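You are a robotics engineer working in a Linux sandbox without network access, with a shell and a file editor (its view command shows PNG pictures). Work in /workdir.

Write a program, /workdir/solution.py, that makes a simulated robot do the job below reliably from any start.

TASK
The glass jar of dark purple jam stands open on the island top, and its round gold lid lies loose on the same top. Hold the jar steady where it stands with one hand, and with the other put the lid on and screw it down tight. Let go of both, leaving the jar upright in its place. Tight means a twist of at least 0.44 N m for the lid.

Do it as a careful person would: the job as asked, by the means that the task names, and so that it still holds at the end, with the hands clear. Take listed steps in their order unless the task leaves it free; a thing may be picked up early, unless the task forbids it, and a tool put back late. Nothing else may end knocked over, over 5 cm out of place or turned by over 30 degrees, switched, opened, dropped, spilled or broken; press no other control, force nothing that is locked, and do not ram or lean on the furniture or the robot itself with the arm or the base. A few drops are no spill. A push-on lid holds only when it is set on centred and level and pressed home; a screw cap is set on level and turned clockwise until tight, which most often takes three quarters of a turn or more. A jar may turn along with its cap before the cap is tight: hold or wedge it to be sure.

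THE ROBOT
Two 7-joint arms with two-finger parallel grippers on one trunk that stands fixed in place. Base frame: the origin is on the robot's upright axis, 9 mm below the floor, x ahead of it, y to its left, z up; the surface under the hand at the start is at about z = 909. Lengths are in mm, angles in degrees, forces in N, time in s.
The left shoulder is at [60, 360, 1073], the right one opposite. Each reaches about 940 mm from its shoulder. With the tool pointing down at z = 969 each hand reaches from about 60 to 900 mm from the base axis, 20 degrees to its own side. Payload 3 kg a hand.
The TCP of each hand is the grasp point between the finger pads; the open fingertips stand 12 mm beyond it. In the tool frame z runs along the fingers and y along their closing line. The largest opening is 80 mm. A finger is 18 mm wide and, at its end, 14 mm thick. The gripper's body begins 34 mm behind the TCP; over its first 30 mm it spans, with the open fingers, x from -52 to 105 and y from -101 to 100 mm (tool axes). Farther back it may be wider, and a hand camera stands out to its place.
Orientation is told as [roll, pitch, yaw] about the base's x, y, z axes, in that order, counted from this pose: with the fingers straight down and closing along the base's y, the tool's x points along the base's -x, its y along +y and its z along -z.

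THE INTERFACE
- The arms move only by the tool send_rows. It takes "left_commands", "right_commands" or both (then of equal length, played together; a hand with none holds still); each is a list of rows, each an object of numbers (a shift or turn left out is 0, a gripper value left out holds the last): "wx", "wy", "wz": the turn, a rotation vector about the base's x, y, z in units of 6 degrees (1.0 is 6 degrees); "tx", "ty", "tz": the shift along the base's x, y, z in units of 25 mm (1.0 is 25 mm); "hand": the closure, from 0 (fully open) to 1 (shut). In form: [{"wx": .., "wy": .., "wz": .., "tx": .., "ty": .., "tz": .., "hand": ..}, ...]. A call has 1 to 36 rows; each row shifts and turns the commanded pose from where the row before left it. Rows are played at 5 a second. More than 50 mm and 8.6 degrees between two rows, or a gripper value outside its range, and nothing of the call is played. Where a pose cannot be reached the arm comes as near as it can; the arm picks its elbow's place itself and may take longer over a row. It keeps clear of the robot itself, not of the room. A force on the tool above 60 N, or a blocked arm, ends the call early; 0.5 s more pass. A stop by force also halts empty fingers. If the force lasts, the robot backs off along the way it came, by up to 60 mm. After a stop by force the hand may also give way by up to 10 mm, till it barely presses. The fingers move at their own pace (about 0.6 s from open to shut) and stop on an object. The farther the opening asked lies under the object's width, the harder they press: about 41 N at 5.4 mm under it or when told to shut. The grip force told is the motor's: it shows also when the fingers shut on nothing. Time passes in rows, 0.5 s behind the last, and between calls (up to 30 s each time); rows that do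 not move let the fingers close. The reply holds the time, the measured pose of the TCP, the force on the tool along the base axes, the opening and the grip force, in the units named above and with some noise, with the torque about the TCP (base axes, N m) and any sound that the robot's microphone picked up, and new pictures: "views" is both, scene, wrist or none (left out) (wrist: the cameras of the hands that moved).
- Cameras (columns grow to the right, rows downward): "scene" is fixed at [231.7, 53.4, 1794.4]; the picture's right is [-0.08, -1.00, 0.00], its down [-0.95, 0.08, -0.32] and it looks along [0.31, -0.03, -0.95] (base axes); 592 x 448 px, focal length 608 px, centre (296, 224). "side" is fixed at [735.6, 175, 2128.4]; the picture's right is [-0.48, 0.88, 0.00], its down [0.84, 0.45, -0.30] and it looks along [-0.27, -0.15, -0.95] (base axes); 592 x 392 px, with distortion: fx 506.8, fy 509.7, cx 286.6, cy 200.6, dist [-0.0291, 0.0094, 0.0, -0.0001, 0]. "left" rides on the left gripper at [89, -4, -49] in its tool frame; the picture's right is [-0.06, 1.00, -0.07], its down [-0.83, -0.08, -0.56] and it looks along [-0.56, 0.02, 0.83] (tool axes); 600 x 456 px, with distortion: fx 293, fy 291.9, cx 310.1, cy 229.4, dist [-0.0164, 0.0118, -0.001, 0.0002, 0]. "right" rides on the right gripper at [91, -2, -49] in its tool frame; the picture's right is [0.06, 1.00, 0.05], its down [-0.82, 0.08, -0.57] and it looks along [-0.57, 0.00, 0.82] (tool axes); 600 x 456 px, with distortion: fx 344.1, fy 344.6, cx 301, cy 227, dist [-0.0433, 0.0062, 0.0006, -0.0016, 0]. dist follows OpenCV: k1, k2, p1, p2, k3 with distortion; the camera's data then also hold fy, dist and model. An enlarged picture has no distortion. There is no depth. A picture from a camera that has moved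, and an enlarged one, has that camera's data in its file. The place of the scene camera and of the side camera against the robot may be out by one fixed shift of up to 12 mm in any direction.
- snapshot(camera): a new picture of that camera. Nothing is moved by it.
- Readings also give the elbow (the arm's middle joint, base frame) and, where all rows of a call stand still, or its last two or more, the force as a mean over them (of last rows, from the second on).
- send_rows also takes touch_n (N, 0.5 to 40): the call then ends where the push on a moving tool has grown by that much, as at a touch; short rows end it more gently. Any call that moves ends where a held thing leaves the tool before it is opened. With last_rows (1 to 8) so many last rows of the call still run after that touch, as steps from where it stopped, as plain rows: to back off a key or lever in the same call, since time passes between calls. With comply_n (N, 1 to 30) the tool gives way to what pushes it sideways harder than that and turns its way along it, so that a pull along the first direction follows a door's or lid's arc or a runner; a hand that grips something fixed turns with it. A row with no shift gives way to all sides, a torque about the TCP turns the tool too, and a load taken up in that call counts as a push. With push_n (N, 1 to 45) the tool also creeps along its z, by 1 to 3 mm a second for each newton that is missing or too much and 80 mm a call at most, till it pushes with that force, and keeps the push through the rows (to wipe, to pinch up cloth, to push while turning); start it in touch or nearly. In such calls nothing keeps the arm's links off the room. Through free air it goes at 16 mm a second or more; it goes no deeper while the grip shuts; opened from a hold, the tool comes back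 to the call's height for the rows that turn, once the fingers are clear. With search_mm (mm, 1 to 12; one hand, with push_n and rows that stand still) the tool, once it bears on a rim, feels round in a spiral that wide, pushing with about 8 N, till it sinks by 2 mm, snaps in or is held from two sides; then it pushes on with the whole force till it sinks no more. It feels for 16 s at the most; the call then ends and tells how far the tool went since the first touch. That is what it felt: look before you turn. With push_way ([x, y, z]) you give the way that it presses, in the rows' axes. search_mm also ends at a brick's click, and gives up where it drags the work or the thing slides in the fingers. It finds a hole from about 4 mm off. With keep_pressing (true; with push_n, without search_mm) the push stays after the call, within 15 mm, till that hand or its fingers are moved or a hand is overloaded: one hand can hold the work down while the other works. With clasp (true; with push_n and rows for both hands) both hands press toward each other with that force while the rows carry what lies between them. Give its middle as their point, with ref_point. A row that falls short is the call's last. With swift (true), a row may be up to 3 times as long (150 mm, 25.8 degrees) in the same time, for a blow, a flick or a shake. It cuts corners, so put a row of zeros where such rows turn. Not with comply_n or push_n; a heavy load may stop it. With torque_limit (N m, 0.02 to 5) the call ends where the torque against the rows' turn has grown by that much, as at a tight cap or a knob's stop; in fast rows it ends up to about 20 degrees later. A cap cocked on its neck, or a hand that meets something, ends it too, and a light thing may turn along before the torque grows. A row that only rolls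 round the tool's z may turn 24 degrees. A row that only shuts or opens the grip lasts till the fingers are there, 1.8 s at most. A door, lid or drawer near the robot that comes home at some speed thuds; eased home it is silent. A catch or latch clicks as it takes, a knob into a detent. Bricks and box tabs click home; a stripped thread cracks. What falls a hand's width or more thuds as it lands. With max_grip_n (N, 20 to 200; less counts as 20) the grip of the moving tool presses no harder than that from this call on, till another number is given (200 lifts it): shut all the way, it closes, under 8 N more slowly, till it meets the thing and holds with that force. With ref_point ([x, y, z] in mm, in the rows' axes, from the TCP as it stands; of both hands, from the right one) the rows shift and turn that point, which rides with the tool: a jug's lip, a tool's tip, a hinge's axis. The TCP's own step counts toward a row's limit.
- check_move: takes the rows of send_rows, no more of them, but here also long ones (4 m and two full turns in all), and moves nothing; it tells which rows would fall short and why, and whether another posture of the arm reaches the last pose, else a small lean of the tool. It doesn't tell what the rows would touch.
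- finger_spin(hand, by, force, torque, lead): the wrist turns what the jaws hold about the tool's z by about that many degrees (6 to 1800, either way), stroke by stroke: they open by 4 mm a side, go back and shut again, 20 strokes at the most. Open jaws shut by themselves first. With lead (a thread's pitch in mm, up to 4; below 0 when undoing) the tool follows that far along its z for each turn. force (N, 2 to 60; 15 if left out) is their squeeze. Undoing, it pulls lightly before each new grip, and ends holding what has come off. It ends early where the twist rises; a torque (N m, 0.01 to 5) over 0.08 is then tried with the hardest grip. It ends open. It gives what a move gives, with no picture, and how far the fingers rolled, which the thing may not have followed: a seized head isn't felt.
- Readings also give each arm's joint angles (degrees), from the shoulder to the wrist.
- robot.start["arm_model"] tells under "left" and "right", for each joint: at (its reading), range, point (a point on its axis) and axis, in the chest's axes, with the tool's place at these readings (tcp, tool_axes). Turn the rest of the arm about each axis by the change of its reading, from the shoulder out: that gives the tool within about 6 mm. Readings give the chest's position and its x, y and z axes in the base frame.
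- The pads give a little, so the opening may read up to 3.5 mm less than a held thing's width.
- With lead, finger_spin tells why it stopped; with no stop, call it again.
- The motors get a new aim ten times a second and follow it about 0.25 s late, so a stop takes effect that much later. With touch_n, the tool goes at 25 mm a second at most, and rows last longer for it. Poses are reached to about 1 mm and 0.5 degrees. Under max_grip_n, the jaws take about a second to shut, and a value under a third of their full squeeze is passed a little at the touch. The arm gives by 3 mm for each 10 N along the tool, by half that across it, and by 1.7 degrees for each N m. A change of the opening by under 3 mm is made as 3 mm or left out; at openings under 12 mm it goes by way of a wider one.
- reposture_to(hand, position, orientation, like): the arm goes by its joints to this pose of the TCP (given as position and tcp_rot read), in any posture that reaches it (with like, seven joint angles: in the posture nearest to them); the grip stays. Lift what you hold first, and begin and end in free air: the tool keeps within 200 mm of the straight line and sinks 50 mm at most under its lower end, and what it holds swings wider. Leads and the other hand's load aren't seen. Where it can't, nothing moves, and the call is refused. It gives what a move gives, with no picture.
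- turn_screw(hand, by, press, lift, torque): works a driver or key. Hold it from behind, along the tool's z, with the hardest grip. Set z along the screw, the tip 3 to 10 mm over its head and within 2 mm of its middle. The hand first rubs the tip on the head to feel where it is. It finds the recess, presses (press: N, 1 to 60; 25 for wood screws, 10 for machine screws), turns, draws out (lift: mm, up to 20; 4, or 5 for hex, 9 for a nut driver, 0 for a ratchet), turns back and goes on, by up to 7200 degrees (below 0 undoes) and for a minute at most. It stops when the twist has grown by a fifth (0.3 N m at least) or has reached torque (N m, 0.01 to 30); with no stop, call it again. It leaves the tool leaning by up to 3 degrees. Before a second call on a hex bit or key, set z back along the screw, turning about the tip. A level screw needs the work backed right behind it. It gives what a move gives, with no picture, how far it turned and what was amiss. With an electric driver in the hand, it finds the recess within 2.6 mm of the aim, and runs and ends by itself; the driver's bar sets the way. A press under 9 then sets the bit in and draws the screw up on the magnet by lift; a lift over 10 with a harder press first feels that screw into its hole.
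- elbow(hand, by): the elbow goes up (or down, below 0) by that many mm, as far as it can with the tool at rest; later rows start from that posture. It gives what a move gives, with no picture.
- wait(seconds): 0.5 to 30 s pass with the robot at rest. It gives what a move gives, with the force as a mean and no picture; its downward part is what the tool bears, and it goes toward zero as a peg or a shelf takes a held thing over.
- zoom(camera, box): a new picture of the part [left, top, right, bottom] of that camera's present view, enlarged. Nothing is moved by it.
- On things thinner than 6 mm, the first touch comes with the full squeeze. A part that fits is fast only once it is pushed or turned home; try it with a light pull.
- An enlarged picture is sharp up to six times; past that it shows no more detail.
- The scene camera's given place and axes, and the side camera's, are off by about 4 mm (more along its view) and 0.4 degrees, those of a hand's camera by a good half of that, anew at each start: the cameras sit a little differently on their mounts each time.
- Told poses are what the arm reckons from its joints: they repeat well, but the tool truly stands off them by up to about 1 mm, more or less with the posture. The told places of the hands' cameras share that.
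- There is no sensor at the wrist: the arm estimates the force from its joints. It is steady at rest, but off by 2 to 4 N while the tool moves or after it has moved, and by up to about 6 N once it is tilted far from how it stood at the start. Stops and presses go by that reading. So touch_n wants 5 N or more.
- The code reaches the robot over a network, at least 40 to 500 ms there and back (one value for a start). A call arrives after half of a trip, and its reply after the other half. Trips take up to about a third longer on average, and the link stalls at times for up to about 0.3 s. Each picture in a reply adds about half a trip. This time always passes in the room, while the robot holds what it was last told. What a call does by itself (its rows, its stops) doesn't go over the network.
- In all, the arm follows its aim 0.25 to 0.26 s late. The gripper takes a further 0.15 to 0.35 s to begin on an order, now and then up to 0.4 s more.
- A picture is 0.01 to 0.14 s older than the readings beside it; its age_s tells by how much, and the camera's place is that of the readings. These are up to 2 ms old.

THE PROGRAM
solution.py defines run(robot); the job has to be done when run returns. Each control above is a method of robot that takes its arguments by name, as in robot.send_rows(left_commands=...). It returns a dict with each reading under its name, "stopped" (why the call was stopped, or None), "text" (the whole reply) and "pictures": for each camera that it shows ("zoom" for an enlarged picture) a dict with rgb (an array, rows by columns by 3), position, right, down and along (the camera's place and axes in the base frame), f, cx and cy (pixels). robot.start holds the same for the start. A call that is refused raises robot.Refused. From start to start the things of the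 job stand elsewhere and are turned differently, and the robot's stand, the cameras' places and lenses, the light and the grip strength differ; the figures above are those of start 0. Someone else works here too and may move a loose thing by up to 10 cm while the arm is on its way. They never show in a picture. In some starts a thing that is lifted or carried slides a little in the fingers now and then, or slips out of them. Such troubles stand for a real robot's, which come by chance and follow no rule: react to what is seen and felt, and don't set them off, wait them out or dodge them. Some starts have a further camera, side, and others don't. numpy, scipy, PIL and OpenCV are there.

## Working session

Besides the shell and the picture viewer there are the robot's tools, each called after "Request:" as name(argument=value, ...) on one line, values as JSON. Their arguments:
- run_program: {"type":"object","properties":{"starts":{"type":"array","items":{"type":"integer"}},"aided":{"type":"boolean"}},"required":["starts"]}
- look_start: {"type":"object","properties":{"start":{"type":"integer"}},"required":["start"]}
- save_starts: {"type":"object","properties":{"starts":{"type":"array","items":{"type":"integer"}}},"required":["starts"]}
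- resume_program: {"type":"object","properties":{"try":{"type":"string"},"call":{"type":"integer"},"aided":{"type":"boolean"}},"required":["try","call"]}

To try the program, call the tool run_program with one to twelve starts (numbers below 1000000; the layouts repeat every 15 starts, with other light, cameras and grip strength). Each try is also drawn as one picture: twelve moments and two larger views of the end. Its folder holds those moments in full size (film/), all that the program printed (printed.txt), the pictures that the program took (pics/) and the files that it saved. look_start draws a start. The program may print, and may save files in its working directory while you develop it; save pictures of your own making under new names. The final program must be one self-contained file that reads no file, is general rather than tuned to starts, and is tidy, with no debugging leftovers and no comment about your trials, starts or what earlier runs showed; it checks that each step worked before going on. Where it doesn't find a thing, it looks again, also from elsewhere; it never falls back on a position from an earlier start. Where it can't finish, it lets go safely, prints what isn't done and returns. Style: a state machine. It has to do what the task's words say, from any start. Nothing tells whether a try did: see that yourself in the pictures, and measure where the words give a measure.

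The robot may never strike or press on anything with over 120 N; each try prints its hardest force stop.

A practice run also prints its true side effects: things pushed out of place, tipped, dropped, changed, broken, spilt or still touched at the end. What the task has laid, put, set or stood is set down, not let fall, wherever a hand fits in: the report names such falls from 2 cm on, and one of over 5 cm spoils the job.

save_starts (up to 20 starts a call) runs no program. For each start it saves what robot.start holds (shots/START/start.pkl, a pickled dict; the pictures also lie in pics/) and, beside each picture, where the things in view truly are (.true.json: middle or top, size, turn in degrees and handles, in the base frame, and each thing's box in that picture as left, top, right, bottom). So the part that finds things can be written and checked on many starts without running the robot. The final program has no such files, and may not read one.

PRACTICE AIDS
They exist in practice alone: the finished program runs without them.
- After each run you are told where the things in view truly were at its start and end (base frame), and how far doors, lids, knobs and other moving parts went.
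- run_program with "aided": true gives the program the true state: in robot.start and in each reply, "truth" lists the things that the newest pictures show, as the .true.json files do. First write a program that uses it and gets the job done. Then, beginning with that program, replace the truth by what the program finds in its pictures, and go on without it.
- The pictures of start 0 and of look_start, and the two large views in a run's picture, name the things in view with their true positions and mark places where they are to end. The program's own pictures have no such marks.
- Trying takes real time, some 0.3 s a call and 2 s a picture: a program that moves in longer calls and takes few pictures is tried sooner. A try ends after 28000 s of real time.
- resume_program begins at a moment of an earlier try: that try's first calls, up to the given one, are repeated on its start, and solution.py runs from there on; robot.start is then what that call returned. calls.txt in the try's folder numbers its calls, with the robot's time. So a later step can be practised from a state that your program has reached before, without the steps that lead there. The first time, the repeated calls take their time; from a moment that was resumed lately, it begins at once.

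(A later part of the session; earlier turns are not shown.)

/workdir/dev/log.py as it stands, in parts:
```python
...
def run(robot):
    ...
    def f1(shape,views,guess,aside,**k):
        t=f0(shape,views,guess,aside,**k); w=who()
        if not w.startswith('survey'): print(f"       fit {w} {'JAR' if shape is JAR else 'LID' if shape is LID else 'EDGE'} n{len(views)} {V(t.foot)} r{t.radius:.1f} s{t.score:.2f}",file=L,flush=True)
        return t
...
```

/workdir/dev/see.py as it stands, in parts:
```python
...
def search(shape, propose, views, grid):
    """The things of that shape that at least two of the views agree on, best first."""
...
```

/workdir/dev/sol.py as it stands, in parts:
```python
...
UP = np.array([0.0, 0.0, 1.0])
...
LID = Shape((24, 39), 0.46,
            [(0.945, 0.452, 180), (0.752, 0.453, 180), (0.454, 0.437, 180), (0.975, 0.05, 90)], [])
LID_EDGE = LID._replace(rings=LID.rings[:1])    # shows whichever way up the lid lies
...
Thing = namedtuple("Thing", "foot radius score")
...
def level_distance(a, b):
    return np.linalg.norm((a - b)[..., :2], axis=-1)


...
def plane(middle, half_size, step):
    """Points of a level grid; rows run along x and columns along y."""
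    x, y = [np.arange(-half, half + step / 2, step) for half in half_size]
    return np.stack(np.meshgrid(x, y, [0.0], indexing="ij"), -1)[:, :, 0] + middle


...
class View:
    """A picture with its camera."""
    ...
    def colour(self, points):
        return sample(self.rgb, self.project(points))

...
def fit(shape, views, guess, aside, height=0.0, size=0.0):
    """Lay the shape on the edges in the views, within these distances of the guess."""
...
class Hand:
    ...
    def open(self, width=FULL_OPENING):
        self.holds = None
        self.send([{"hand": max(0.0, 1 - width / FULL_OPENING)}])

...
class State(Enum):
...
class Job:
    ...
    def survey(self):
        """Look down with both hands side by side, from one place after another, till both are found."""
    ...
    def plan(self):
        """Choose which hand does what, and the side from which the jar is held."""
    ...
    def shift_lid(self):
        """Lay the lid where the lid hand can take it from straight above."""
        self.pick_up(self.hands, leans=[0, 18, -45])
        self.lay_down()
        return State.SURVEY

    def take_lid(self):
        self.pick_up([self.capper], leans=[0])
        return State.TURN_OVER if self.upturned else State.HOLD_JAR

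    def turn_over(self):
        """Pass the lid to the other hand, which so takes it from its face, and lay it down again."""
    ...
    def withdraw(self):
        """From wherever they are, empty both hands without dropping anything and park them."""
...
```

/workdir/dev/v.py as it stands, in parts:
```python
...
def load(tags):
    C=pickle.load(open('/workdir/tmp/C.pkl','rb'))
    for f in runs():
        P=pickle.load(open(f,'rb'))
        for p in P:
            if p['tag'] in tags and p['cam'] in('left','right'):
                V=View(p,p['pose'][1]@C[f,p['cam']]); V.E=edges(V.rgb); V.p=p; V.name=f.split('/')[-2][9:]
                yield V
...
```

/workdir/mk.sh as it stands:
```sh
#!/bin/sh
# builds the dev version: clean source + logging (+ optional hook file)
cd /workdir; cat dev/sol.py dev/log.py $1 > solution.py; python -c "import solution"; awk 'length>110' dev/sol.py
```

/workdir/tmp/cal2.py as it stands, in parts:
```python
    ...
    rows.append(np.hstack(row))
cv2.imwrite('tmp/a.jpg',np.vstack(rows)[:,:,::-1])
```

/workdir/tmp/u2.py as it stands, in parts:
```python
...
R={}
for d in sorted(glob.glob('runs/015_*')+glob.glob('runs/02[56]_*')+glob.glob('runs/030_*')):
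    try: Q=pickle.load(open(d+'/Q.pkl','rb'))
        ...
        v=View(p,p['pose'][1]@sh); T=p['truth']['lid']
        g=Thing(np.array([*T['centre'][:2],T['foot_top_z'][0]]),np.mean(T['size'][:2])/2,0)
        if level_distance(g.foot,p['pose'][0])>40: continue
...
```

```bash
cd /workdir && sed -n '1,125p' runs/041_start0/log.txt | grep -v "pic \|survey.go" | cut -c1-135 | sed -n '1,75p'; python tmp/st.py 041
```

```text
       fit SETUP.survey.find_jar.likely_jars JAR n1 [490.9 -24.4 916.2] r34.1 s0.60
       fit SETUP.survey.find_jar.likely_jars JAR n1 [492.0 -26.0 916.2] r33.9 s0.58
       fit SETUP.survey.find_jar.likely_jars JAR n1 [968.0 -475.3 916.2] r31.3 s0.18
       fit SETUP.survey.find_jar.likely_jars JAR n1 [988.1 -498.3 916.2] r28.0 s0.20
       fit SETUP.survey.find_jar.likely_jars JAR n1 [960.7 -121.3 916.2] r34.6 s0.44
       fit SETUP.survey.find_jar.likely_jars JAR n1 [960.8 -121.7 916.2] r34.3 s0.44
       fit SETUP.survey.find_jar.likely_jars JAR n1 [937.0 575.2 916.2] r42.5 s0.14
       fit SETUP.survey.find_jar.likely_jars JAR n1 [959.8 588.0 916.2] r44.7 s0.39
       fit SETUP.survey.find_jar.likely_jars JAR n1 [491.7 -31.3 916.2] r37.4 s0.91
       fit SETUP.survey.find_jar.likely_jars JAR n1 [512.9 -24.5 916.2] r34.0 s0.54
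       fit SETUP.survey.find_jar.likely_jars JAR n1 [968.0 -505.1 916.2] r44.1 s0.21
       fit SETUP.survey.find_jar.likely_jars JAR n1 [994.8 -520.2 916.2] r43.5 s0.22
       fit SETUP.survey.find_jar.likely_jars JAR n1 [657.3 -536.2 916.2] r28.0 s0.28
       fit SETUP.survey.find_jar.likely_jars JAR n1 [657.1 -536.1 916.2] r28.0 s0.28
       fit SETUP.survey.find_jar.likely_jars JAR n1 [968.0 283.1 916.2] r44.1 s0.17
       fit SETUP.survey.find_jar.likely_jars JAR n1 [995.5 307.3 916.2] r39.9 s0.22
       fit SETUP.survey.find_jar.c1.confirmed.<lambda> JAR n1 [490.9 -24.6 916.2] r34.1 s0.60
       fit SETUP.survey.find_jar.c1.confirmed.<lambda> JAR n1 [490.1 -32.4 916.2] r34.1 s0.84
       fit SETUP.survey.find_jar.c1.confirmed JAR n2 [493.1 -31.2 915.4] r37.1 s0.77
       fit SETUP.survey.find_jar.c1.confirmed.<lambda> JAR n1 [491.2 -24.7 916.2] r33.9 s0.60
       fit SETUP.survey.find_jar.c1.confirmed.<lambda> JAR n1 [490.6 -33.5 916.2] r33.9 s0.84
       fit SETUP.survey.find_jar.c1.confirmed JAR n2 [492.6 -30.8 908.2] r36.6 s0.73
       fit SETUP.survey.find_jar.c1.confirmed.<lambda> JAR n1 [961.0 -121.3 916.2] r34.6 s0.44
       fit SETUP.survey.find_jar.c1.confirmed.<lambda> JAR n1 [952.7 -129.3 916.2] r34.6 s0.09
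       fit SETUP.survey.find_jar.c1.confirmed JAR n2 [952.7 -117.9 916.8] r33.4 s0.27
       fit SETUP.survey.find_jar.c1.confirmed.<lambda> JAR n1 [960.8 -121.7 916.2] r34.3 s0.44
       fit SETUP.survey.find_jar.c1.confirmed.<lambda> JAR n1 [952.8 -129.7 916.2] r34.3 s0.09
       fit SETUP.survey.find_jar.c1.confirmed JAR n2 [968.8 -126.3 908.4] r33.9 s0.25
       fit SETUP.survey.find_jar.c1.confirmed.<lambda> JAR n1 [493.4 -30.6 916.2] r37.4 s0.63
       fit SETUP.survey.find_jar.c1.confirmed.<lambda> JAR n1 [491.7 -31.3 916.2] r37.4 s0.90
       fit SETUP.survey.find_jar.c1.confirmed JAR n2 [492.9 -31.1 914.7] r37.5 s0.76
       fit SETUP.survey.find_jar.c1.confirmed.<lambda> JAR n1 [504.9 -32.5 916.2] r34.0 s0.14
       fit SETUP.survey.find_jar.c1.confirmed.<lambda> JAR n1 [513.1 -24.5 916.2] r34.0 s0.53
       fit SETUP.survey.find_jar.c1.confirmed JAR n2 [504.9 -32.5 923.0] r31.0 s0.38
       found JAR [493.1 -31.2 915.4] r37.1 s0.77
       fit SETUP.survey.find_lid LID n1 [638.9 132.1 916.2] r31.0 s0.66
       fit SETUP.survey.find_lid LID n1 [931.5 63.4 916.2] r29.4 s0.62
       fit SETUP.survey.find_lid LID n1 [886.4 67.2 916.2] r32.1 s0.59
       fit SETUP.survey.find_lid LID n1 [876.1 127.4 916.2] r29.4 s0.65
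       fit SETUP.survey.find_lid LID n1 [951.0 477.2 916.2] r29.4 s0.35
       fit SETUP.survey.find_lid LID n1 [638.6 130.8 916.2] r31.3 s0.92
       fit SETUP.survey.find_lid LID n1 [929.5 89.6 916.2] r29.4 s0.57
       fit SETUP.survey.find_lid LID n1 [760.0 -251.2 916.2] r29.4 s0.40
       fit SETUP.survey.find_lid LID n1 [885.8 -370.6 916.2] r29.4 s0.49
       fit SETUP.survey.find_lid LID n1 [949.4 298.6 916.2] r29.7 s0.46
       fit SETUP.survey.find_lid.c1.confirmed.<lambda> LID n1 [638.9 132.1 916.2] r31.0 s0.66
       fit SETUP.survey.find_lid.c1.confirmed.<lambda> LID n1 [639.4 130.8 916.2] r31.0 s0.92
       fit SETUP.survey.find_lid.c1.confirmed LID n2 [640.7 131.9 914.1] r31.2 s0.79
       fit SETUP.survey.find_lid.c1.confirmed.<lambda> LID n1 [931.5 63.4 916.2] r29.4 s0.63
       fit SETUP.survey.find_lid.c1.confirmed.<lambda> LID n1 [934.2 71.4 916.2] r29.4 s-0.12
       fit SETUP.survey.find_lid.c1.confirmed LID n2 [923.5 71.4 924.2] r27.9 s0.27
       fit SETUP.survey.find_lid.c1.confirmed.<lambda> LID n1 [886.4 67.5 916.2] r32.1 s0.59
       fit SETUP.survey.find_lid.c1.confirmed.<lambda> LID n1 [886.7 75.2 916.2] r32.1 s0.51
       fit SETUP.survey.find_lid.c1.confirmed LID n2 [878.4 71.8 923.1] r31.5 s0.53
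       fit SETUP.survey.find_lid.c1.confirmed.<lambda> LID n1 [876.1 127.7 916.2] r29.4 s0.65
       fit SETUP.survey.find_lid.c1.confirmed.<lambda> LID n1 [873.6 129.9 916.2] r29.4 s0.48
       fit SETUP.survey.find_lid.c1.confirmed LID n2 [870.8 127.9 920.0] r28.1 s0.57
       fit SETUP.survey.find_lid.c1.confirmed.<lambda> LID n1 [639.0 131.8 916.2] r31.3 s0.66
       fit SETUP.survey.find_lid.c1.confirmed.<lambda> LID n1 [638.6 130.8 916.2] r31.3 s0.92
       fit SETUP.survey.find_lid.c1.confirmed LID n2 [640.6 131.8 914.5] r31.2 s0.79
       fit SETUP.survey.find_lid.c1.confirmed.<lambda> LID n1 [936.0 81.6 916.2] r29.4 s-0.04
       fit SETUP.survey.find_lid.c1.confirmed.<lambda> LID n1 [929.8 88.9 916.2] r29.4 s0.57
       fit SETUP.survey.find_lid.c1.confirmed LID n2 [921.5 81.6 924.2] r30.9 s0.26
       fit SETUP.survey.find_lid.c1.confirmed.<lambda> LID n1 [758.8 -243.8 916.2] r29.4 s0.43
       fit SETUP.survey.find_lid.c1.confirmed.<lambda> LID n1 [757.1 -251.8 916.2] r29.4 s0.37
       fit SETUP.survey.find_lid.c1.confirmed LID n2 [766.2 -253.7 908.2] r27.9 s0.43
       fit SETUP.survey.find_lid.c1.confirmed.<lambda> LID n1 [888.1 -362.9 916.2] r29.4 s0.43
       fit SETUP.survey.find_lid.c1.confirmed.<lambda> LID n1 [885.2 -370.6 916.2] r29.4 s0.50
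       fit SETUP.survey.find_lid.c1.confirmed LID n2 [893.8 -372.3 911.1] r27.9 s0.49
       fit SETUP.survey.find_lid.c1.confirmed.<lambda> LID n1 [946.5 305.4 916.2] r29.7 s0.52
       fit SETUP.survey.find_lid.c1.confirmed.<lambda> LID n1 [949.6 298.6 916.2] r29.7 s0.46
       fit SETUP.survey.find_lid.c1.confirmed LID n2 [957.4 305.6 909.8] r28.2 s0.48
       found LID [640.7 131.9 914.1] r31.2 s0.79
  10.2 SETUP.take_lid.pick_up.come_over.park.go R [349.5 -501.0 1299.9] [0.0 0.0 0.0] F[0 1 1] Mz -0.13 -0.05 w80.0 0
  13.3 SETUP.take_lid.pick_up.come_over.go L [640.7 132.0 1063.3] [0.1 0.0 -41.5] F[-1 -0 -1] Mz -0.1 -0.18 w80.0 0
041_start0 g 41 | hold .85 .71 .77 .48 | seat .61 push | T 3 | rel .67 .59 .92  |
       0:493,-34,61 15:494,-34,62 18:493,-34,61
       lid-jar [0.0, 0.0] lidtop-jartop 3.0 tilt 0
041_start1 g 62 | hold .86 .84 .84 .59 | seat .60 push | T 3 | rel .75 .70 .81  |
       0:588,-295,-60 19:587,-295,-60 22:587,-294,-61
       lid-jar [0.0, 0.0] lidtop-jartop 3.0 tilt 0
```

View /workdir/runs/041_start1/film.png

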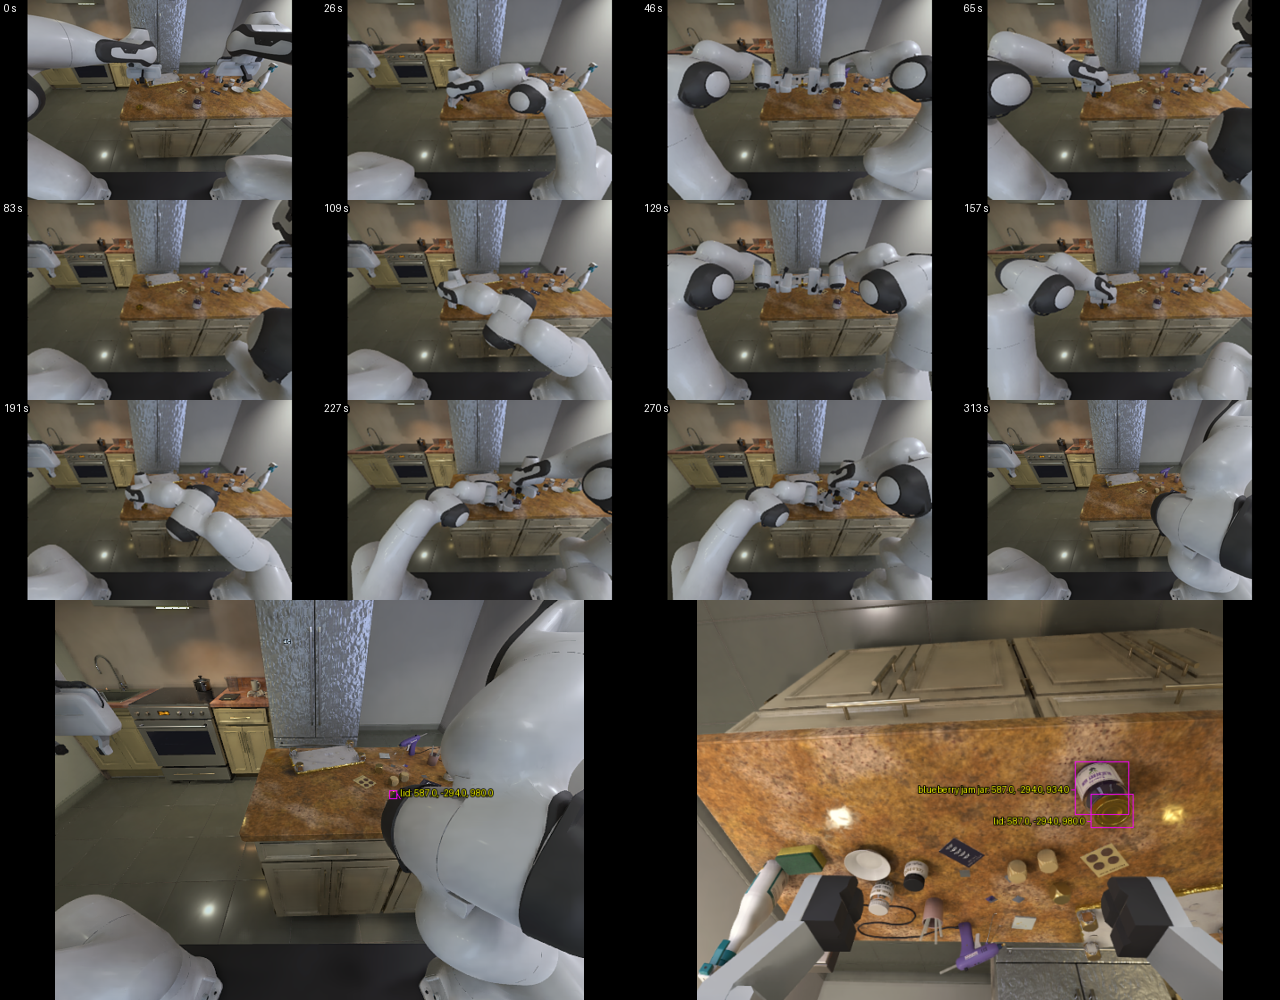

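```bash
cd /workdir && sed -i "s/if not w.startswith('survey')/if 'survey' not in w/" dev/log.py; grep -v "pic \|survey.go\|fit SETUP.survey" runs/041_start0/log.txt | sed 's/SETUP.//' | cut -c1-125 | sed -n '14,62p'; grep "found" runs/041_start1/log.txt; cat > tmp/h2.py <<'E'

def SETUP(robot,job):
    while True:
        try:
            job.survey(); s=job.plan()
            if s is State.SHIFT_LID: job.shift_lid(); continue
            job.take_lid(); job.turn_over(); break
        except Trouble as t:
            print('setup',t); job.withdraw(); job.n=getattr(job,'n',0)+1
            if job.n>2: return
    print('flipped')
    job.hold_jar=lambda:State.END
E
./mk.sh tmp/h2.py
```

```text
  27.3 take_lid.pick_up.go L [644.0 130.5 922.7] [0.1 0.0 -41.4] F[-0 -2 0] Mz -0.25 -0.12 w80.0 0
  28.3 take_lid.pick_up.go L [643.8 129.4 923.6] [0.1 0.0 -41.4] F[0 -1 -1] Mz -0.07 -0.13 w80.0 0
  29.9 take_lid.pick_up.grasp L [643.8 129.4 923.6] [0.1 0.0 -41.4] F[0 -1 -1] Mz -0.08 -0.13 w62.7 32
  31.2 take_lid.pick_up.rise_to.go L [643.9 129.1 943.9] [0.1 0.0 -41.4] F[-1 0 -1] Mz -0.09 -0.13 w62.7 32
  33.0 take_lid.pick_up.rise_to.go L [643.7 129.6 1057.6] [-0.1 0.2 -41.4] F[-1 0 0] Mz -0.22 -0.1 w62.7 33
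  36.8 turn_over.face_hands.go L [600.4 19.8 1147.8] [-90.1 0.1 0.2] F[-0 0 2] Mz -0.26 0.17 w62.7 32
  36.8 turn_over.face_hands.go R [600.8 -179.8 1148.3] [-49.9 89.9 -140.0] F[1 1 0] Mz 0.17 -0.26 w80.0 0
  39.2 turn_over.face_hands.go L [600.4 20.1 1147.7] [-90.0 0.1 0.2] F[0 1 2] Mz -0.42 0.02 w62.7 33
  39.2 turn_over.face_hands.go R [599.2 -23.9 1147.4] [-17.3 89.9 -107.3] F[-1 1 1] Mz 0.02 -0.42 w80.0 0
  40.2 turn_over.face_hands.go L [600.0 19.5 1147.9] [-90.0 -0.4 -0.3] F[-0 1 3] Mz -0.32 -0.18 w62.7 32
  40.2 turn_over.face_hands.go R [599.9 -25.3 1148.5] [-15.4 90.0 -105.5] F[-1 1 1] Mz -0.18 -0.32 w80.0 0
  42.8 turn_over.face_hands.go L [600.2 20.7 1148.2] [-90.0 0.1 -0.3] F[0 0 2] Mz -0.25 0.14 w62.7 33
  42.8 turn_over.face_hands.go R [599.9 6.9 1147.2] [175.9 89.7 85.8] F[0 1 2] Mz 0.14 -0.25 w80.0 0
  43.8 turn_over.face_hands.go L [599.7 19.5 1148.3] [-90.0 0.1 0.2] F[0 1 1] Mz -0.37 0.18 w62.7 33
  43.8 turn_over.face_hands.go R [600.0 7.0 1147.7] [-7.7 90.0 -97.3] F[0 0 2] Mz 0.18 -0.37 w80.0 0
  45.3 turn_over.grasp R [600.2 7.4 1148.0] [0.3 90.0 -89.2] F[-2 0 3] Mz 0.02 -0.27 w62.7 32
  46.5 turn_over.open L [600.5 19.8 1147.1] [-90.0 0.1 0.3] F[-2 1 2] Mz -0.15 0.08 w79.7 0
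  47.3 turn_over.withdraw.open L [600.6 19.8 1147.2] [-90.0 0.1 0.3] F[-2 1 2] Mz -0.16 0.08 w79.7 0
  51.3 turn_over.withdraw.face_hands.go L [600.4 19.7 1147.3] [-90.0 0.1 0.2] F[-1 2 2] Mz 0.08 0.1 w79.7 0
  51.3 turn_over.withdraw.face_hands.go R [600.2 -180.4 1148.3] [9.0 90.0 -81.1] F[0 1 2] Mz 0.1 0.08 w62.7 32
  55.5 turn_over.withdraw.lay_down.come_over.park.go L [349.2 500.9 1300.9] [-0.3 0.2 -0.3] F[-0 -1 0] Mz -0.15 0.09 w79.7 0
  60.3 turn_over.withdraw.lay_down.come_over.go R [594.3 192.3 1058.4] [0.0 -0.1 0.1] F[-0 1 -0] Mz 0.01 0.07 w62.7 32
  66.7 turn_over.withdraw.lay_down.go_guarded.feel R [597.0 194.6 941.5] [0.0 -0.1 0.1] F[-0 0 2] Mz 0.08 0.06 w62.7 32
  70.7 turn_over.withdraw.lay_down.feel R [597.5 195.0 922.7] [0.0 -0.1 0.1] F[-1 -0 1] Mz -0.01 -0.13 w62.7 33 stopped in ro
  71.9 turn_over.withdraw.lay_down.open R [597.5 195.0 922.6] [0.0 -0.1 0.1] F[-1 0 1] Mz -0.02 -0.13 w79.7 0
  73.3 turn_over.withdraw.lay_down.rise_to.go R [597.3 194.8 942.9] [0.0 -0.1 0.1] F[-0 2 0] Mz -0.36 -0.12 w79.7 0
  75.1 turn_over.withdraw.lay_down.rise_to.go R [593.9 190.9 1057.4] [0.0 -0.1 0.1] F[-0 0 -0] Mz -0.08 -0.09 w79.7 0
  80.5 turn_over.withdraw.lay_down.park.go R [349.6 -499.2 1299.5] [0.0 -0.1 0.1] F[-0 0 1] Mz -0.17 0.04 w79.7 0
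       found JAR [493.4 -30.9 914.1] r37.5 s0.75
       found LID [597.7 195.9 907.6] r35.2 s0.72
  90.8 take_lid.pick_up.come_over.park.go R [349.7 -500.0 1300.2] [0.0 -0.1 0.1] F[0 1 0] Mz -0.06 0.06 w79.7 0
  93.6 take_lid.pick_up.come_over.go L [598.8 195.6 1063.1] [0.1 0.3 -36.7] F[1 -0 0] Mz -0.15 -0.31 w79.7 0
       fit take_lid.pick_up EDGE n1 [596.9 194.9 907.6] r33.2 s0.98
       fit take_lid.pick_up.face_up LID n1 [598.9 193.3 907.6] r31.2 s0.63
  99.6 take_lid.pick_up.go_guarded.feel L [596.1 195.4 962.3] [0.1 0.3 -36.7] F[-0 -1 0] Mz 0.18 -0.17 w79.7 0
       fit take_lid.pick_up EDGE n2 [597.8 193.9 909.2] r31.2 s0.98
       fit take_lid.pick_up EDGE n1 [598.0 194.0 909.2] r31.2 s1.00
       fit take_lid.pick_up EDGE n1 [597.7 193.8 909.2] r31.2 s0.98
 101.2 take_lid.pick_up.go L [596.8 193.9 945.3] [-0.3 0.0 -37.2] F[-0 0 -1] Mz 0.18 -0.2 w79.7 0
 102.2 take_lid.pick_up.go L [598.1 194.2 945.3] [0.4 -0.2 -37.2] F[-1 -1 0] Mz 0.07 -0.2 w79.7 0
 106.5 take_lid.pick_up.feel L [598.3 194.3 921.8] [0.0 -0.2 -37.3] F[-2 1 0] Mz 0.02 -0.16 w79.7 0 stopped in row 19 (left h
       fit take_lid.pick_up EDGE n2 [597.8 193.9 909.1] r31.2 s0.99
 107.6 take_lid.pick_up.go L [598.3 194.3 922.7] [0.1 -0.2 -36.8] F[0 0 -1] Mz 0.09 -0.15 w79.7 0
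 108.5 take_lid.pick_up.go L [597.2 193.0 923.8] [0.2 0.3 -36.8] F[-0 -1 -0] Mz 0.06 -0.21 w79.7 0
 109.5 take_lid.pick_up.go L [598.3 194.3 923.1] [-0.3 0.0 -36.8] F[0 0 -1] Mz 0.06 -0.12 w79.7 0
 110.9 take_lid.pick_up.grasp L [598.3 194.2 923.2] [-0.2 0.0 -36.8] F[0 0 -1] Mz 0.07 -0.14 w63.0 31
 112.3 take_lid.pick_up.rise_to.go L [598.5 194.4 943.6] [-0.2 0.0 -36.8] F[0 -1 -1] Mz -0.24 -0.05 w63.0 30
 114.1 take_lid.pick_up.rise_to.go L [597.8 194.2 1058.9] [-0.3 0.0 -36.8] F[0 0 -1] Mz -0.12 -0.16 w63.0 30
 118.1 turn_over.face_hands.go L [599.8 20.3 1148.7] [-89.6 -0.4 0.3] F[1 1 2] Mz -0.3 0.2 w63.0 30
       found JAR [584.2 -293.1 891.2] r33.8 s0.81
       found LID None
       found LID [577.6 166.8 885.4] r29.2 s0.77
       found JAR [584.2 -292.2 892.1] r33.6 s0.80
       found LID None
       found LID [578.8 164.9 882.0] r30.2 s0.72
       found JAR [584.8 -292.6 891.3] r33.6 s0.79
       found LID [593.0 130.3 888.2] r29.6 s0.78
```

Request:
run_program(starts=[2,3,4,5,6,7,8,9,10,11,12,13], aided=true)

```text
start 2: the program ran to its end; ended at 198 s after 76 calls; force stops 0; side effects: food/cap is still touched; picture: runs/042_start2/film.png
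truly, at the start (base frame, mm): blueberry jam jar middle [755.0, -102.0, 944.0], turned -129.0 degrees; lid middle [584.0, 142.0, 903.0], turned -82.0 degrees; bare wooden block middle [831.0, -286.0, 915.0], turned -92.0 degrees; felt pad middle [820.0, -174.0, 898.0], turned -83.0 degrees; felt pad middle [840.0, -201.0, 898.0], turned -46.0 degrees; bare wooden block middle [809.0, -391.0, 915.0], turned -148.0 degrees; felt pad middle [847.0, -155.0, 898.0], turned -9.0 degrees; felt pad backing card middle [852.0, -172.0, 897.0], turned -55.0 degrees; felt pad middle [866.0, -183.0, 898.0], turned 28.0 degrees
truly, at the end (base frame, mm): blueberry jam jar middle [755.0, -102.0, 944.0], turned -129.0 degrees; lid middle [587.0, 141.0, 1026.0], turned -83.0 degrees; left island drawer middle [681.0, 7.0, 745.0], slid to 0.0 (shut 0.0, open 324.0); jewelled tray foot middle [906.0, 175.0, 931.0], turned -72.0 degrees; felt pad middle [946.0, 186.0, 913.0], turned 117.0 degrees; felt pad middle [976.0, 103.0, 913.0], turned 154.0 degrees; felt pad middle [820.0, -174.0, 898.0], turned -83.0 degrees; felt pad middle [847.0, -155.0, 898.0], turned -9.0 degrees; felt pad backing card middle [852.0, -172.0, 897.0], turned -55.0 degrees; felt pad middle [840.0, -201.0, 898.0], turned -46.0 degrees; felt pad middle [866.0, -183.0, 898.0], turned 28.0 degrees
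truly, parts that move: left island drawer slides from 0 (shut) to 324 (open) mm: 0 at the start, 0 to 0 on the way, 0 at the end
flipped

start 3: the program ran to its end; ended at 194 s after 78 calls; force stops 0; side effects: food/cap is still touched; picture: runs/042_start3/film.png
truly, at the start (base frame, mm): blueberry jam jar middle [687.0, 93.0, 958.0], turned -95.0 degrees; lid middle [568.0, 170.0, 915.0], turned -126.0 degrees; felt pad middle [842.0, -171.0, 910.0], turned -78.0 degrees; felt pad middle [864.0, -197.0, 910.0], turned -41.0 degrees; bare wooden block middle [833.0, -343.0, 927.0], turned -73.0 degrees; felt pad middle [868.0, -150.0, 910.0], turned -4.0 degrees; felt pad backing card middle [874.0, -166.0, 909.0], turned -50.0 degrees; felt pad middle [890.0, -176.0, 910.0], turned 33.0 degrees
truly, at the end (base frame, mm): blueberry jam jar middle [687.0, 93.0, 958.0], turned -95.0 degrees; lid middle [510.0, 275.0, 1044.0], turned -126.0 degrees; jewelled tray foot middle [907.0, 175.0, 943.0], turned -71.0 degrees; left island drawer middle [678.0, 3.0, 753.0], slid to 0.0 (shut 0.0, open 331.0)
truly, parts that move: left island drawer slides from 0 (shut) to 331 (open) mm: 0 at the start, 0 to 0 on the way, 0 at the end
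flipped

start 4: the program ran to its end; ended at 398 s after 182 calls; force stops 0; side effects: none; picture: runs/042_start4/film.png
truly, at the start (base frame, mm): blueberry jam jar middle [676.0, -191.0, 907.0], turned -158.0 degrees; lid middle [695.0, 58.0, 864.0], turned -49.0 degrees; felt pad middle [669.0, -314.0, 859.0], turned -73.0 degrees; felt pad middle [691.0, -292.0, 859.0], turned 1.0 degrees; felt pad middle [692.0, -337.0, 859.0], turned -36.0 degrees; felt pad backing card middle [699.0, -307.0, 857.0], turned -45.0 degrees; felt pad middle [714.0, -315.0, 859.0], turned 38.0 degrees; bare wooden block middle [712.0, -495.0, 875.0], turned -96.0 degrees; bare wooden block middle [794.0, -358.0, 875.0], turned -74.0 degrees; small mirror tile middle [758.0, -433.0, 860.0], turned -75.0 degrees; jewelled tray foot middle [895.0, 33.0, 890.0], turned -84.0 degrees
truly, at the end (base frame, mm): blueberry jam jar middle [674.0, -192.0, 907.0], turned -159.0 degrees
truly, parts that move: left island drawer slides from 0 (shut) to 316 (open) mm: 0 at the start, 0 to 0 on the way, 0 at the end
setup the lid left the right hand
setup the lid left the right hand
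setup the lid left the left hand
The lid went on by 274 degrees, to a twist of about 1.08 N m.

start 5: the program ran to its end; ended at 267 s after 100 calls; force stops 0; side effects: food/cap is still touched; picture: runs/042_start5/film.png
truly, at the start (base frame, mm): blueberry jam jar middle [683.0, -15.0, 1014.0], turned -107.0 degrees; lid middle [721.0, 126.0, 966.0], turned -98.0 degrees; felt pad middle [806.0, -278.0, 960.0], turned -63.0 degrees; felt pad middle [825.0, -249.0, 960.0], turned 11.0 degrees; felt pad backing card middle [837.0, -264.0, 959.0], turned -35.0 degrees; felt pad middle [835.0, -298.0, 960.0], turned -26.0 degrees
truly, at the end (base frame, mm): blueberry jam jar middle [683.0, -15.0, 1014.0], turned -107.0 degrees; lid middle [564.0, 198.0, 1106.0], turned -141.0 degrees; left island drawer middle [721.0, -22.0, 795.0], slid to 0.0 (shut 0.0, open 349.0); jewelled tray foot middle [965.0, 157.0, 995.0], turned -72.0 degrees
truly, parts that move: left island drawer slides from 0 (shut) to 349 (open) mm: 0 at the start, 0 to 0 on the way, 0 at the end
flipped
TAKE_LID: the lid left the right hand

start 6: the program ran to its end; ended at 365 s after 174 calls; force stops 0; side effects: none; picture: runs/042_start6/film.png
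truly, at the start (base frame, mm): blueberry jam jar middle [680.0, -93.0, 925.0], turned -89.0 degrees; lid middle [660.0, 132.0, 885.0], turned -39.0 degrees; felt pad middle [812.0, -206.0, 880.0], turned -88.0 degrees; felt pad middle [829.0, -235.0, 880.0], turned -51.0 degrees; felt pad middle [840.0, -190.0, 880.0], turned -14.0 degrees; felt pad backing card middle [843.0, -207.0, 879.0], turned -60.0 degrees
truly, at the end (base frame, mm): blueberry jam jar middle [679.0, -94.0, 925.0], turned -93.0 degrees
truly, parts that move: left island drawer slides from 0 (shut) to 321 (open) mm: 0 at the start, 0 to 0 on the way, 0 at the end
setup the lid left the left hand
setup a hand stays 6 mm and 1 degrees short of its pose
setup the lid left the left hand
The lid went on by 276 degrees, to a twist of about 0.90 N m.

start 7: the program ran to its end; ended at 236 s after 100 calls; force stops 0; side effects: food/cap is still touched; picture: runs/042_start7/film.png
truly, at the start (base frame, mm): blueberry jam jar middle [754.0, -110.0, 1011.0], turned 141.0 degrees; lid middle [663.0, 201.0, 962.0], turned -107.0 degrees; felt pad middle [766.0, -256.0, 957.0], turned -128.0 degrees; felt pad middle [792.0, -231.0, 957.0], turned -165.0 degrees; felt pad middle [790.0, -281.0, 957.0], turned -54.0 degrees; felt pad backing card middle [799.0, -264.0, 955.0], turned -137.0 degrees; felt pad middle [816.0, -256.0, 957.0], turned -91.0 degrees; bare wooden block middle [770.0, -443.0, 975.0], turned -155.0 degrees
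truly, at the end (base frame, mm): blueberry jam jar middle [754.0, -110.0, 1011.0], turned 141.0 degrees; lid middle [596.0, 162.0, 1099.0], turned -105.0 degrees; left island drawer middle [706.0, -46.0, 790.0], slid to 0.0 (shut 0.0, open 351.0); jewelled tray foot middle [970.0, 105.0, 991.0], turned -79.0 degrees; felt pad middle [1014.0, 112.0, 973.0], turned 110.0 degrees
truly, parts that move: left island drawer slides from 0 (shut) to 351 (open) mm: 0 at the start, 0 to 0 on the way, 0 at the end
flipped

start 8: the program ran to its end; ended at 181 s after 79 calls; force stops 0; side effects: food/cap is still touched; picture: runs/042_start8/film.png
truly, at the start (base frame, mm): blueberry jam jar middle [700.0, -50.0, 1011.0], turned 148.0 degrees; lid middle [600.0, 191.0, 961.0], turned -62.0 degrees; felt pad middle [796.0, -221.0, 955.0], turned -101.0 degrees; felt pad middle [808.0, -187.0, 955.0], turned -138.0 degrees; bare wooden block middle [798.0, -329.0, 973.0], turned -56.0 degrees; felt pad middle [829.0, -233.0, 955.0], turned -27.0 degrees; felt pad backing card middle [829.0, -213.0, 953.0], turned -110.0 degrees; felt pad middle [841.0, -199.0, 955.0], turned -64.0 degrees
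truly, at the end (base frame, mm): blueberry jam jar middle [700.0, -50.0, 1011.0], turned 148.0 degrees; lid middle [579.0, 166.0, 1105.0], turned -110.0 degrees; jewelled tray foot middle [933.0, 130.0, 990.0], turned -77.0 degrees; left island drawer middle [673.0, -29.0, 788.0], slid to 0.0 (shut 0.0, open 352.0); felt pad middle [977.0, 139.0, 971.0], turned 112.0 degrees; felt pad middle [808.0, -187.0, 955.0], turned -138.0 degrees
truly, parts that move: left island drawer slides from 0 (shut) to 352 (open) mm: 0 at the start, 0 to 0 on the way, 0 at the end
setup the lid left the left hand
flipped

start 9: the program ran to its end; ended at 188 s after 75 calls; force stops 0; side effects: food/cap is still touched; picture: runs/042_start9/film.png
truly, at the start (base frame, mm): blueberry jam jar middle [542.0, 160.0, 906.0], turned 100.0 degrees; felt pad middle [755.0, -113.0, 857.0], turned -122.0 degrees; felt pad middle [753.0, -145.0, 857.0], turned -85.0 degrees; felt pad backing card middle [780.0, -131.0, 855.0], turned -94.0 degrees; felt pad middle [786.0, -115.0, 857.0], turned -48.0 degrees; felt pad middle [784.0, -148.0, 857.0], turned -11.0 degrees; bare wooden block middle [808.0, -231.0, 873.0], turned -70.0 degrees; bare wooden block middle [807.0, -303.0, 873.0], turned -100.0 degrees; lid middle [689.0, 247.0, 862.0], turned -74.0 degrees; gold wooden block middle [933.0, -200.0, 873.0], turned -22.0 degrees
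truly, at the end (base frame, mm): blueberry jam jar middle [542.0, 160.0, 906.0], turned 100.0 degrees; lid middle [743.0, 8.0, 994.0], turned 180.0 degrees; felt pad middle [755.0, -113.0, 857.0], turned -122.0 degrees; felt pad middle [786.0, -115.0, 857.0], turned -48.0 degrees; felt pad backing card middle [780.0, -131.0, 855.0], turned -94.0 degrees; felt pad middle [753.0, -145.0, 857.0], turned -85.0 degrees; felt pad middle [784.0, -148.0, 857.0], turned -11.0 degrees; jewelled tray foot middle [906.0, 202.0, 888.0], turned -72.0 degrees; bare wooden block middle [808.0, -231.0, 873.0], turned -70.0 degrees; felt pad middle [973.0, 132.0, 871.0], turned 153.0 degrees; left island drawer middle [686.0, 42.0, 708.0], slid to 0.0 (shut 0.0, open 315.0); gold wooden block middle [933.0, -200.0, 873.0], turned -22.0 degrees; felt pad middle [945.0, 213.0, 871.0], turned 116.0 degrees; felt pad middle [1035.0, -11.0, 871.0], turned -170.0 degrees; jewelled tray foot middle [1025.0, -108.0, 888.0], turned -70.0 degrees; marble tray middle [1042.0, 77.0, 862.0], turned -69.0 degrees
truly, parts that move: left island drawer slides from 0 (shut) to 315 (open) mm: 0 at the start, 0 to 0 on the way, 0 at the end
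flipped

start 10: the program ran to its end; ended at 195 s after 79 calls; force stops 0; side effects: food/cap is still touched; picture: runs/042_start10/film.png
truly, at the start (base frame, mm): blueberry jam jar middle [586.0, 1.0, 1004.0], turned -84.0 degrees; lid middle [678.0, 203.0, 959.0], turned -58.0 degrees
truly, at the end (base frame, mm): blueberry jam jar middle [586.0, 1.0, 1004.0], turned -84.0 degrees; lid middle [537.0, 221.0, 1092.0], turned -136.0 degrees; left island drawer middle [712.0, -28.0, 789.0], slid to 0.0 (shut 0.0, open 349.0); jewelled tray foot middle [958.0, 148.0, 989.0], turned -73.0 degrees
truly, parts that move: left island drawer slides from 0 (shut) to 349 (open) mm: 0 at the start, 0 to 0 on the way, 0 at the end
flipped

start 11: the program ran to its end; ended at 217 s after 80 calls; force stops 0; side effects: food/cap is still touched; picture: runs/042_start11/film.png
truly, at the start (base frame, mm): blueberry jam jar middle [522.0, -380.0, 908.0], turned 39.0 degrees; lid middle [624.0, 17.0, 867.0], turned -43.0 degrees; jewelled tray foot middle [922.0, -26.0, 894.0], turned -82.0 degrees
truly, at the end (base frame, mm): blueberry jam jar middle [522.0, -380.0, 908.0], turned 39.0 degrees; lid middle [619.0, 15.0, 987.0], turned -49.0 degrees; jewelled tray foot middle [922.0, -26.0, 894.0], turned -82.0 degrees; left island drawer middle [677.0, -149.0, 713.0], slid to 0.0 (shut 0.0, open 316.0); felt pad middle [977.0, -106.0, 877.0], turned 144.0 degrees; felt pad middle [731.0, -353.0, 863.0], turned -21.0 degrees; felt pad middle [702.0, -366.0, 863.0], turned -95.0 degrees; felt pad backing card middle [732.0, -370.0, 861.0], turned -67.0 degrees; felt pad middle [744.0, -383.0, 863.0], turned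 16.0 degrees; felt pad middle [715.0, -395.0, 863.0], turned -58.0 degrees; felt pad middle [1050.0, -8.0, 877.0], turned -4.0 degrees
truly, parts that move: left island drawer slides from 0 (shut) to 316 (open) mm: 0 at the start, 0 to 0 on the way, 0 at the end
flipped

start 12: the program ran to its end; ended at 222 s after 93 calls; force stops 0; side effects: food/cap is still touched; picture: runs/042_start12/film.png
truly, at the start (base frame, mm): blueberry jam jar middle [718.0, -61.0, 1030.0], turned -12.0 degrees; felt pad middle [696.0, -344.0, 979.0], turned -108.0 degrees; felt pad middle [702.0, -381.0, 979.0], turned -71.0 degrees; felt pad middle [731.0, -338.0, 979.0], turned -34.0 degrees; felt pad backing card middle [728.0, -358.0, 977.0], turned -80.0 degrees; felt pad middle [738.0, -375.0, 979.0], turned 3.0 degrees; bare wooden block middle [730.0, -488.0, 998.0], turned -62.0 degrees; lid middle [704.0, 74.0, 984.0], turned -93.0 degrees; bare wooden block middle [692.0, -564.0, 998.0], turned -109.0 degrees; gold wooden block middle [878.0, -454.0, 998.0], turned -112.0 degrees
truly, at the end (base frame, mm): blueberry jam jar middle [718.0, -61.0, 1030.0], turned -12.0 degrees; lid middle [572.0, 138.0, 1116.0], turned -83.0 degrees; jewelled tray foot middle [936.0, -12.0, 1014.0], turned -84.0 degrees; left island drawer middle [655.0, -139.0, 810.0], slid to 0.0 (shut 0.0, open 356.0)
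truly, parts that move: left island drawer slides from 0 (shut) to 356 (open) mm: 0 at the start, 0 to 0 on the way, 0 at the end
flipped
TAKE_LID: the lid is no longer where it was seen

start 13: the program ran to its end; ended at 230 s after 81 calls; force stops 0; side effects: food/cap is still touched; picture: runs/042_start13/film.png
truly, at the start (base frame, mm): blueberry jam jar middle [649.0, -149.0, 898.0], turned 95.0 degrees; lid middle [614.0, 98.0, 857.0], turned -85.0 degrees
truly, at the end (base frame, mm): blueberry jam jar middle [649.0, -149.0, 898.0], turned 95.0 degrees; lid middle [628.0, 118.0, 980.0], turned -73.0 degrees; jewelled tray foot middle [921.0, 51.0, 883.0], turned -81.0 degrees; left island drawer middle [679.0, -73.0, 704.0], slid to 0.0 (shut 0.0, open 313.0); felt pad middle [976.0, -28.0, 866.0], turned 144.0 degrees; felt pad middle [754.0, -252.0, 852.0], turned -142.0 degrees; felt pad middle [783.0, -265.0, 852.0], turned -68.0 degrees; felt pad middle [741.0, -282.0, 852.0], turned -105.0 degrees; felt pad middle [1048.0, 70.0, 866.0], turned -4.0 degrees; felt pad backing card middle [771.0, -277.0, 850.0], turned -114.0 degrees
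truly, parts that move: left island drawer slides from 0 (shut) to 313 (open) mm: 0 at the start, 0 to 0 on the way, 0 at the end
flipped
TURN_OVER: the lid left the left hand
```

```bash
cd /workdir && for s in 2 3 4 5 6 7 8 9 10 11 12 13; do echo "== $s: $(python - <<E
import re
out=[]
tilt=None
for l in open('runs/042_start$s/log.txt'):
    m=re.search(r'lid\[.*?\] tilt(\d+)',l)
    if m: tilt=int(m.group(1))
    if 'found LID' in l or 'found EDGE' in l: out.append(l.split()[1][0]+('-' if 'None' in l else l.split()[-1][2:]))
    if 'face_up' in l: out.append(('UP' if tilt is not None and tilt<90 else 'DN')+l.split()[-1][2:]+';')
    if 'left the tool' in l: out.append('SLIP('+l.split()[1].split('.')[-2]+')')
    if 'turn_over.grasp' in l: out.append('flip')
print(*out)
E
)"; done; grep -B6 -A1 -m1 -n "face_hands.*withdraw\|XXXX" runs/042_start6/log.txt | head -0; grep -v "pic \|fit " runs/042_start6/log.txt | sed 's/SETUP.//' | awk '/take_lid.pick_up.grasp/{n++} n==2' | head -24 | cut -c1-190
```

```text
== 2: L.81 UP.90; flip L- L.73 DN.62; flip L.80 UP.91;
== 3: L.73 UP.74; flip L.72 DN.63; flip L.76 UP.68;
== 4: L.81 UP.88; SLIP(rise_to) L.84 UP.87; SLIP(rise_to) L.82 UP.87; flip SLIP(come_over) L.68 DN.59; flip L.74 UP.84;
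== 5: L.81 UP.94; flip L- L.73 DN.62; SLIP(rise_to) L.72 DN.61; flip L.81 UP.92;
== 6: L.84 UP.89; flip SLIP(come_over) L.81 UP.66; L.76 UP.65; flip SLIP(go_guarded) L.80 UP.89;
== 7: L.84 UP.78; L.78 UP.90; flip L.69 DN.65; flip L.81 UP.89;
== 8: L.82 UP.92; flip SLIP(come_over) L- L.68 DN.57; flip L.77 UP.85;
== 9: L.86 UP.77; flip L.69 DN.64; flip L.71 UP.90;
== 10: L.81 UP.81; flip L.70 DN.63; flip L- L.84 UP.84;
== 11: L.79 UP.84; flip L.75 DN.65; flip L.77 UP.84;
== 12: L.86 UP.95; flip L.69 DN.68; L- L.70 DN.66; flip L.77 UP.92;
== 13: L.78 UP.85; flip L- L.71 DN.64; flip SLIP(go_guarded) L.77 UP.88;
  93.5 take_lid.pick_up.grasp R [578.0 117.7 891.7] [0.0 -0.1 62.0] F[2 -1 0] Mz -0.07 -0.15 w54.4 30
  95.0 take_lid.pick_up.rise_to.go R [578.5 117.4 912.3] [0.0 -0.1 62.0] F[2 -1 0] Mz -0.06 -0.15 w54.4 30
  96.7 take_lid.pick_up.rise_to.go R [578.6 116.9 1012.7] [0.0 -0.1 62.0] F[1 0 1] Mz -0.02 -0.15 w54.4 30
 100.7 turn_over.face_hands.go L [600.2 180.2 1102.9] [-34.4 90.0 55.4] F[-2 4 -2] Mz 0.23 -0.01 w0.0 46
 100.7 turn_over.face_hands.go R [598.7 -20.8 1102.5] [89.7 -0.1 0.3] F[-1 1 -2] Mz -0.01 0.23 w54.4 30
 103.1 turn_over.face_hands.go L [600.0 24.5 1103.1] [-31.8 90.0 58.4] F[-3 4 -1] Mz 0.31 -0.09 w0.0 46
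 103.1 turn_over.face_hands.go R [600.8 -19.1 1102.9] [90.4 0.0 -0.2] F[-2 1 -1] Mz -0.09 0.31 w54.3 29
 104.1 turn_over.face_hands.go L [600.5 25.7 1103.4] [-30.4 90.0 59.8] F[-3 5 -1] Mz 0.38 -0.04 w0.0 46
 104.1 turn_over.face_hands.go R [600.1 -19.9 1103.0] [90.0 0.3 -0.2] F[-2 1 -2] Mz -0.04 0.38 w54.3 29
 105.1 turn_over.face_hands.go L [600.0 24.8 1102.2] [-32.3 90.0 57.4] F[-3 4 -1] Mz 0.31 -0.15 w0.0 46
 105.1 turn_over.face_hands.go R [599.4 -20.7 1103.1] [89.7 -0.1 0.4] F[-3 1 -1] Mz -0.15 0.31 w54.3 29
 107.5 turn_over.face_hands.go L [601.7 0.8 1102.9] [-1.7 90.0 88.8] F[-2 13 -1] Mz 0.16 -0.03 w0.0 46
 107.5 turn_over.face_hands.go R [602.4 -25.3 1102.5] [90.2 0.1 -0.3] F[-2 -7 -2] Mz -0.03 0.16 w54.3 28
 108.7 turn_over.face_hands.go L [601.2 0.6 1103.1] [-1.5 89.9 89.0] F[-3 24 -1] Mz 0.09 0.01 w0.0 46
 108.7 turn_over.face_hands.go R [601.9 -25.5 1102.9] [89.9 0.1 -0.4] F[-0 -17 -4] Mz 0.01 0.09 w54.3 30
 109.9 turn_over.face_hands.go L [601.2 -0.5 1102.3] [142.2 90.0 -128.0] F[-5 33 2] Mz 0.12 0.12 w0.0 46
 109.9 turn_over.face_hands.go R [601.8 -26.2 1102.7] [90.0 0.1 -0.8] F[2 -30 -4] Mz 0.12 0.12 w54.3 29
 112.7 withdraw.open L [601.3 7.0 1102.2] [160.2 90.0 -109.9] F[-3 4 -2] Mz 0.23 0.03 w80.0 0
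 116.5 withdraw.face_hands.go L [595.2 155.6 1104.2] [-164.2 90.0 -75.0] F[-2 3 -1] Mz 0.23 -0.06 w80.0 0
 116.5 withdraw.face_hands.go R [599.2 -20.3 1103.6] [90.1 -0.2 0.0] F[-2 1 -1] Mz -0.06 0.23 w54.1 28
 117.9 withdraw.face_hands.go L [599.9 180.5 1103.7] [-155.1 90.0 -64.8] F[-1 3 -2] Mz 0.21 -0.1 w80.0 0
 117.9 withdraw.face_hands.go R [599.9 -20.0 1102.8] [89.6 0.1 0.0] F[-2 2 -2] Mz -0.1 0.21 w54.1 28
 121.9 withdraw.lay_down.come_over.park.go L [349.9 500.7 1300.0] [0.2 0.0 0.1] F[0 2 0] Mz -0.06 -0.02 w80.0 0
 125.5 withdraw.lay_down.come_over.go R [607.2 142.2 1013.4] [0.5 0.3 62.0] F[1 -1 0] Mz 0.03 0.0 w54.1 28
```

```bash
cd /workdir && cat > tmp/u3.py <<'E'
import pickle,sys,cv2,glob,numpy as np
sys.path.insert(0,'dev')
from sol import *
D=[]
for d in sorted(glob.glob('runs/02[56]_*')+glob.glob('runs/030_*')+glob.glob('runs/04[12]_*')):
    Q=pickle.load(open(d+'/Q.pkl','rb'))
    for i,p in enumerate(Q):
        if not ('pick_up' in p['tag'] or '030' in d): continue
        T=p['truth'].get('lid')
        if T is None: print('no truth',d,i); continue
        sh=[q.get('shift') for q in Q if q['cam']==p['cam']][-1]
        if sh is None: continue
        v=View(p,p['pose'][1]@sh)
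        g=Thing(np.array([*T['centre'][:2],T['foot_top_z'][0]]),np.mean(T['size'][:2])/2,0)
        if level_distance(g.foot,p['pose'][0])>60: continue
        e=fit(LID_EDGE,[v],g,6,size=2)
        D.append(dict(d=d[5:],i=i,v=v,e=e,g=g,high=p['pose'][0][2]-g.foot[2]>80,dn=T['tilt']>90,s=fit(LID,[v],e,3,size=2).score))
pickle.dump(D,open('tmp/D.pkl','wb'))
S=sorted([x for x in D if not x['dn'] and x['high']],key=lambda x:x['s'])[:6]+sorted([x for x in D if x['dn'] and x['high']],key=lambda x:-x['s'])[:6]+sorted([x for x in D if not x['dn'] and not x['high']],key=lambda x:x['s'])[:6]+sorted([x for x in D if x['dn'] and not x['high']],key=lambda x:-x['s'])[:6]
ims=[]
for x in S:
    e=x['e']; im=np.nan_to_num(x['v'].colour(plane(np.zeros(3),(1.2,1.2),.012)*e.radius+e.foot+.45*e.radius*UP)).clip(0,255).astype(np.uint8)
    cv2.putText(im,f"{x['d']} {x['s']:.2f}",(2,12),0,.45,(255,255,255)); ims.append(im)
cv2.imwrite('tmp/a.jpg',np.vstack([np.hstack(ims[i:i+6]) for i in range(0,24,6)])[...,::-1])
E
python tmp/u3.py | tail
```

```text
no truth runs/042_start6 6
no truth runs/042_start6 7
no truth runs/042_start6 10
no truth runs/042_start6 11
```

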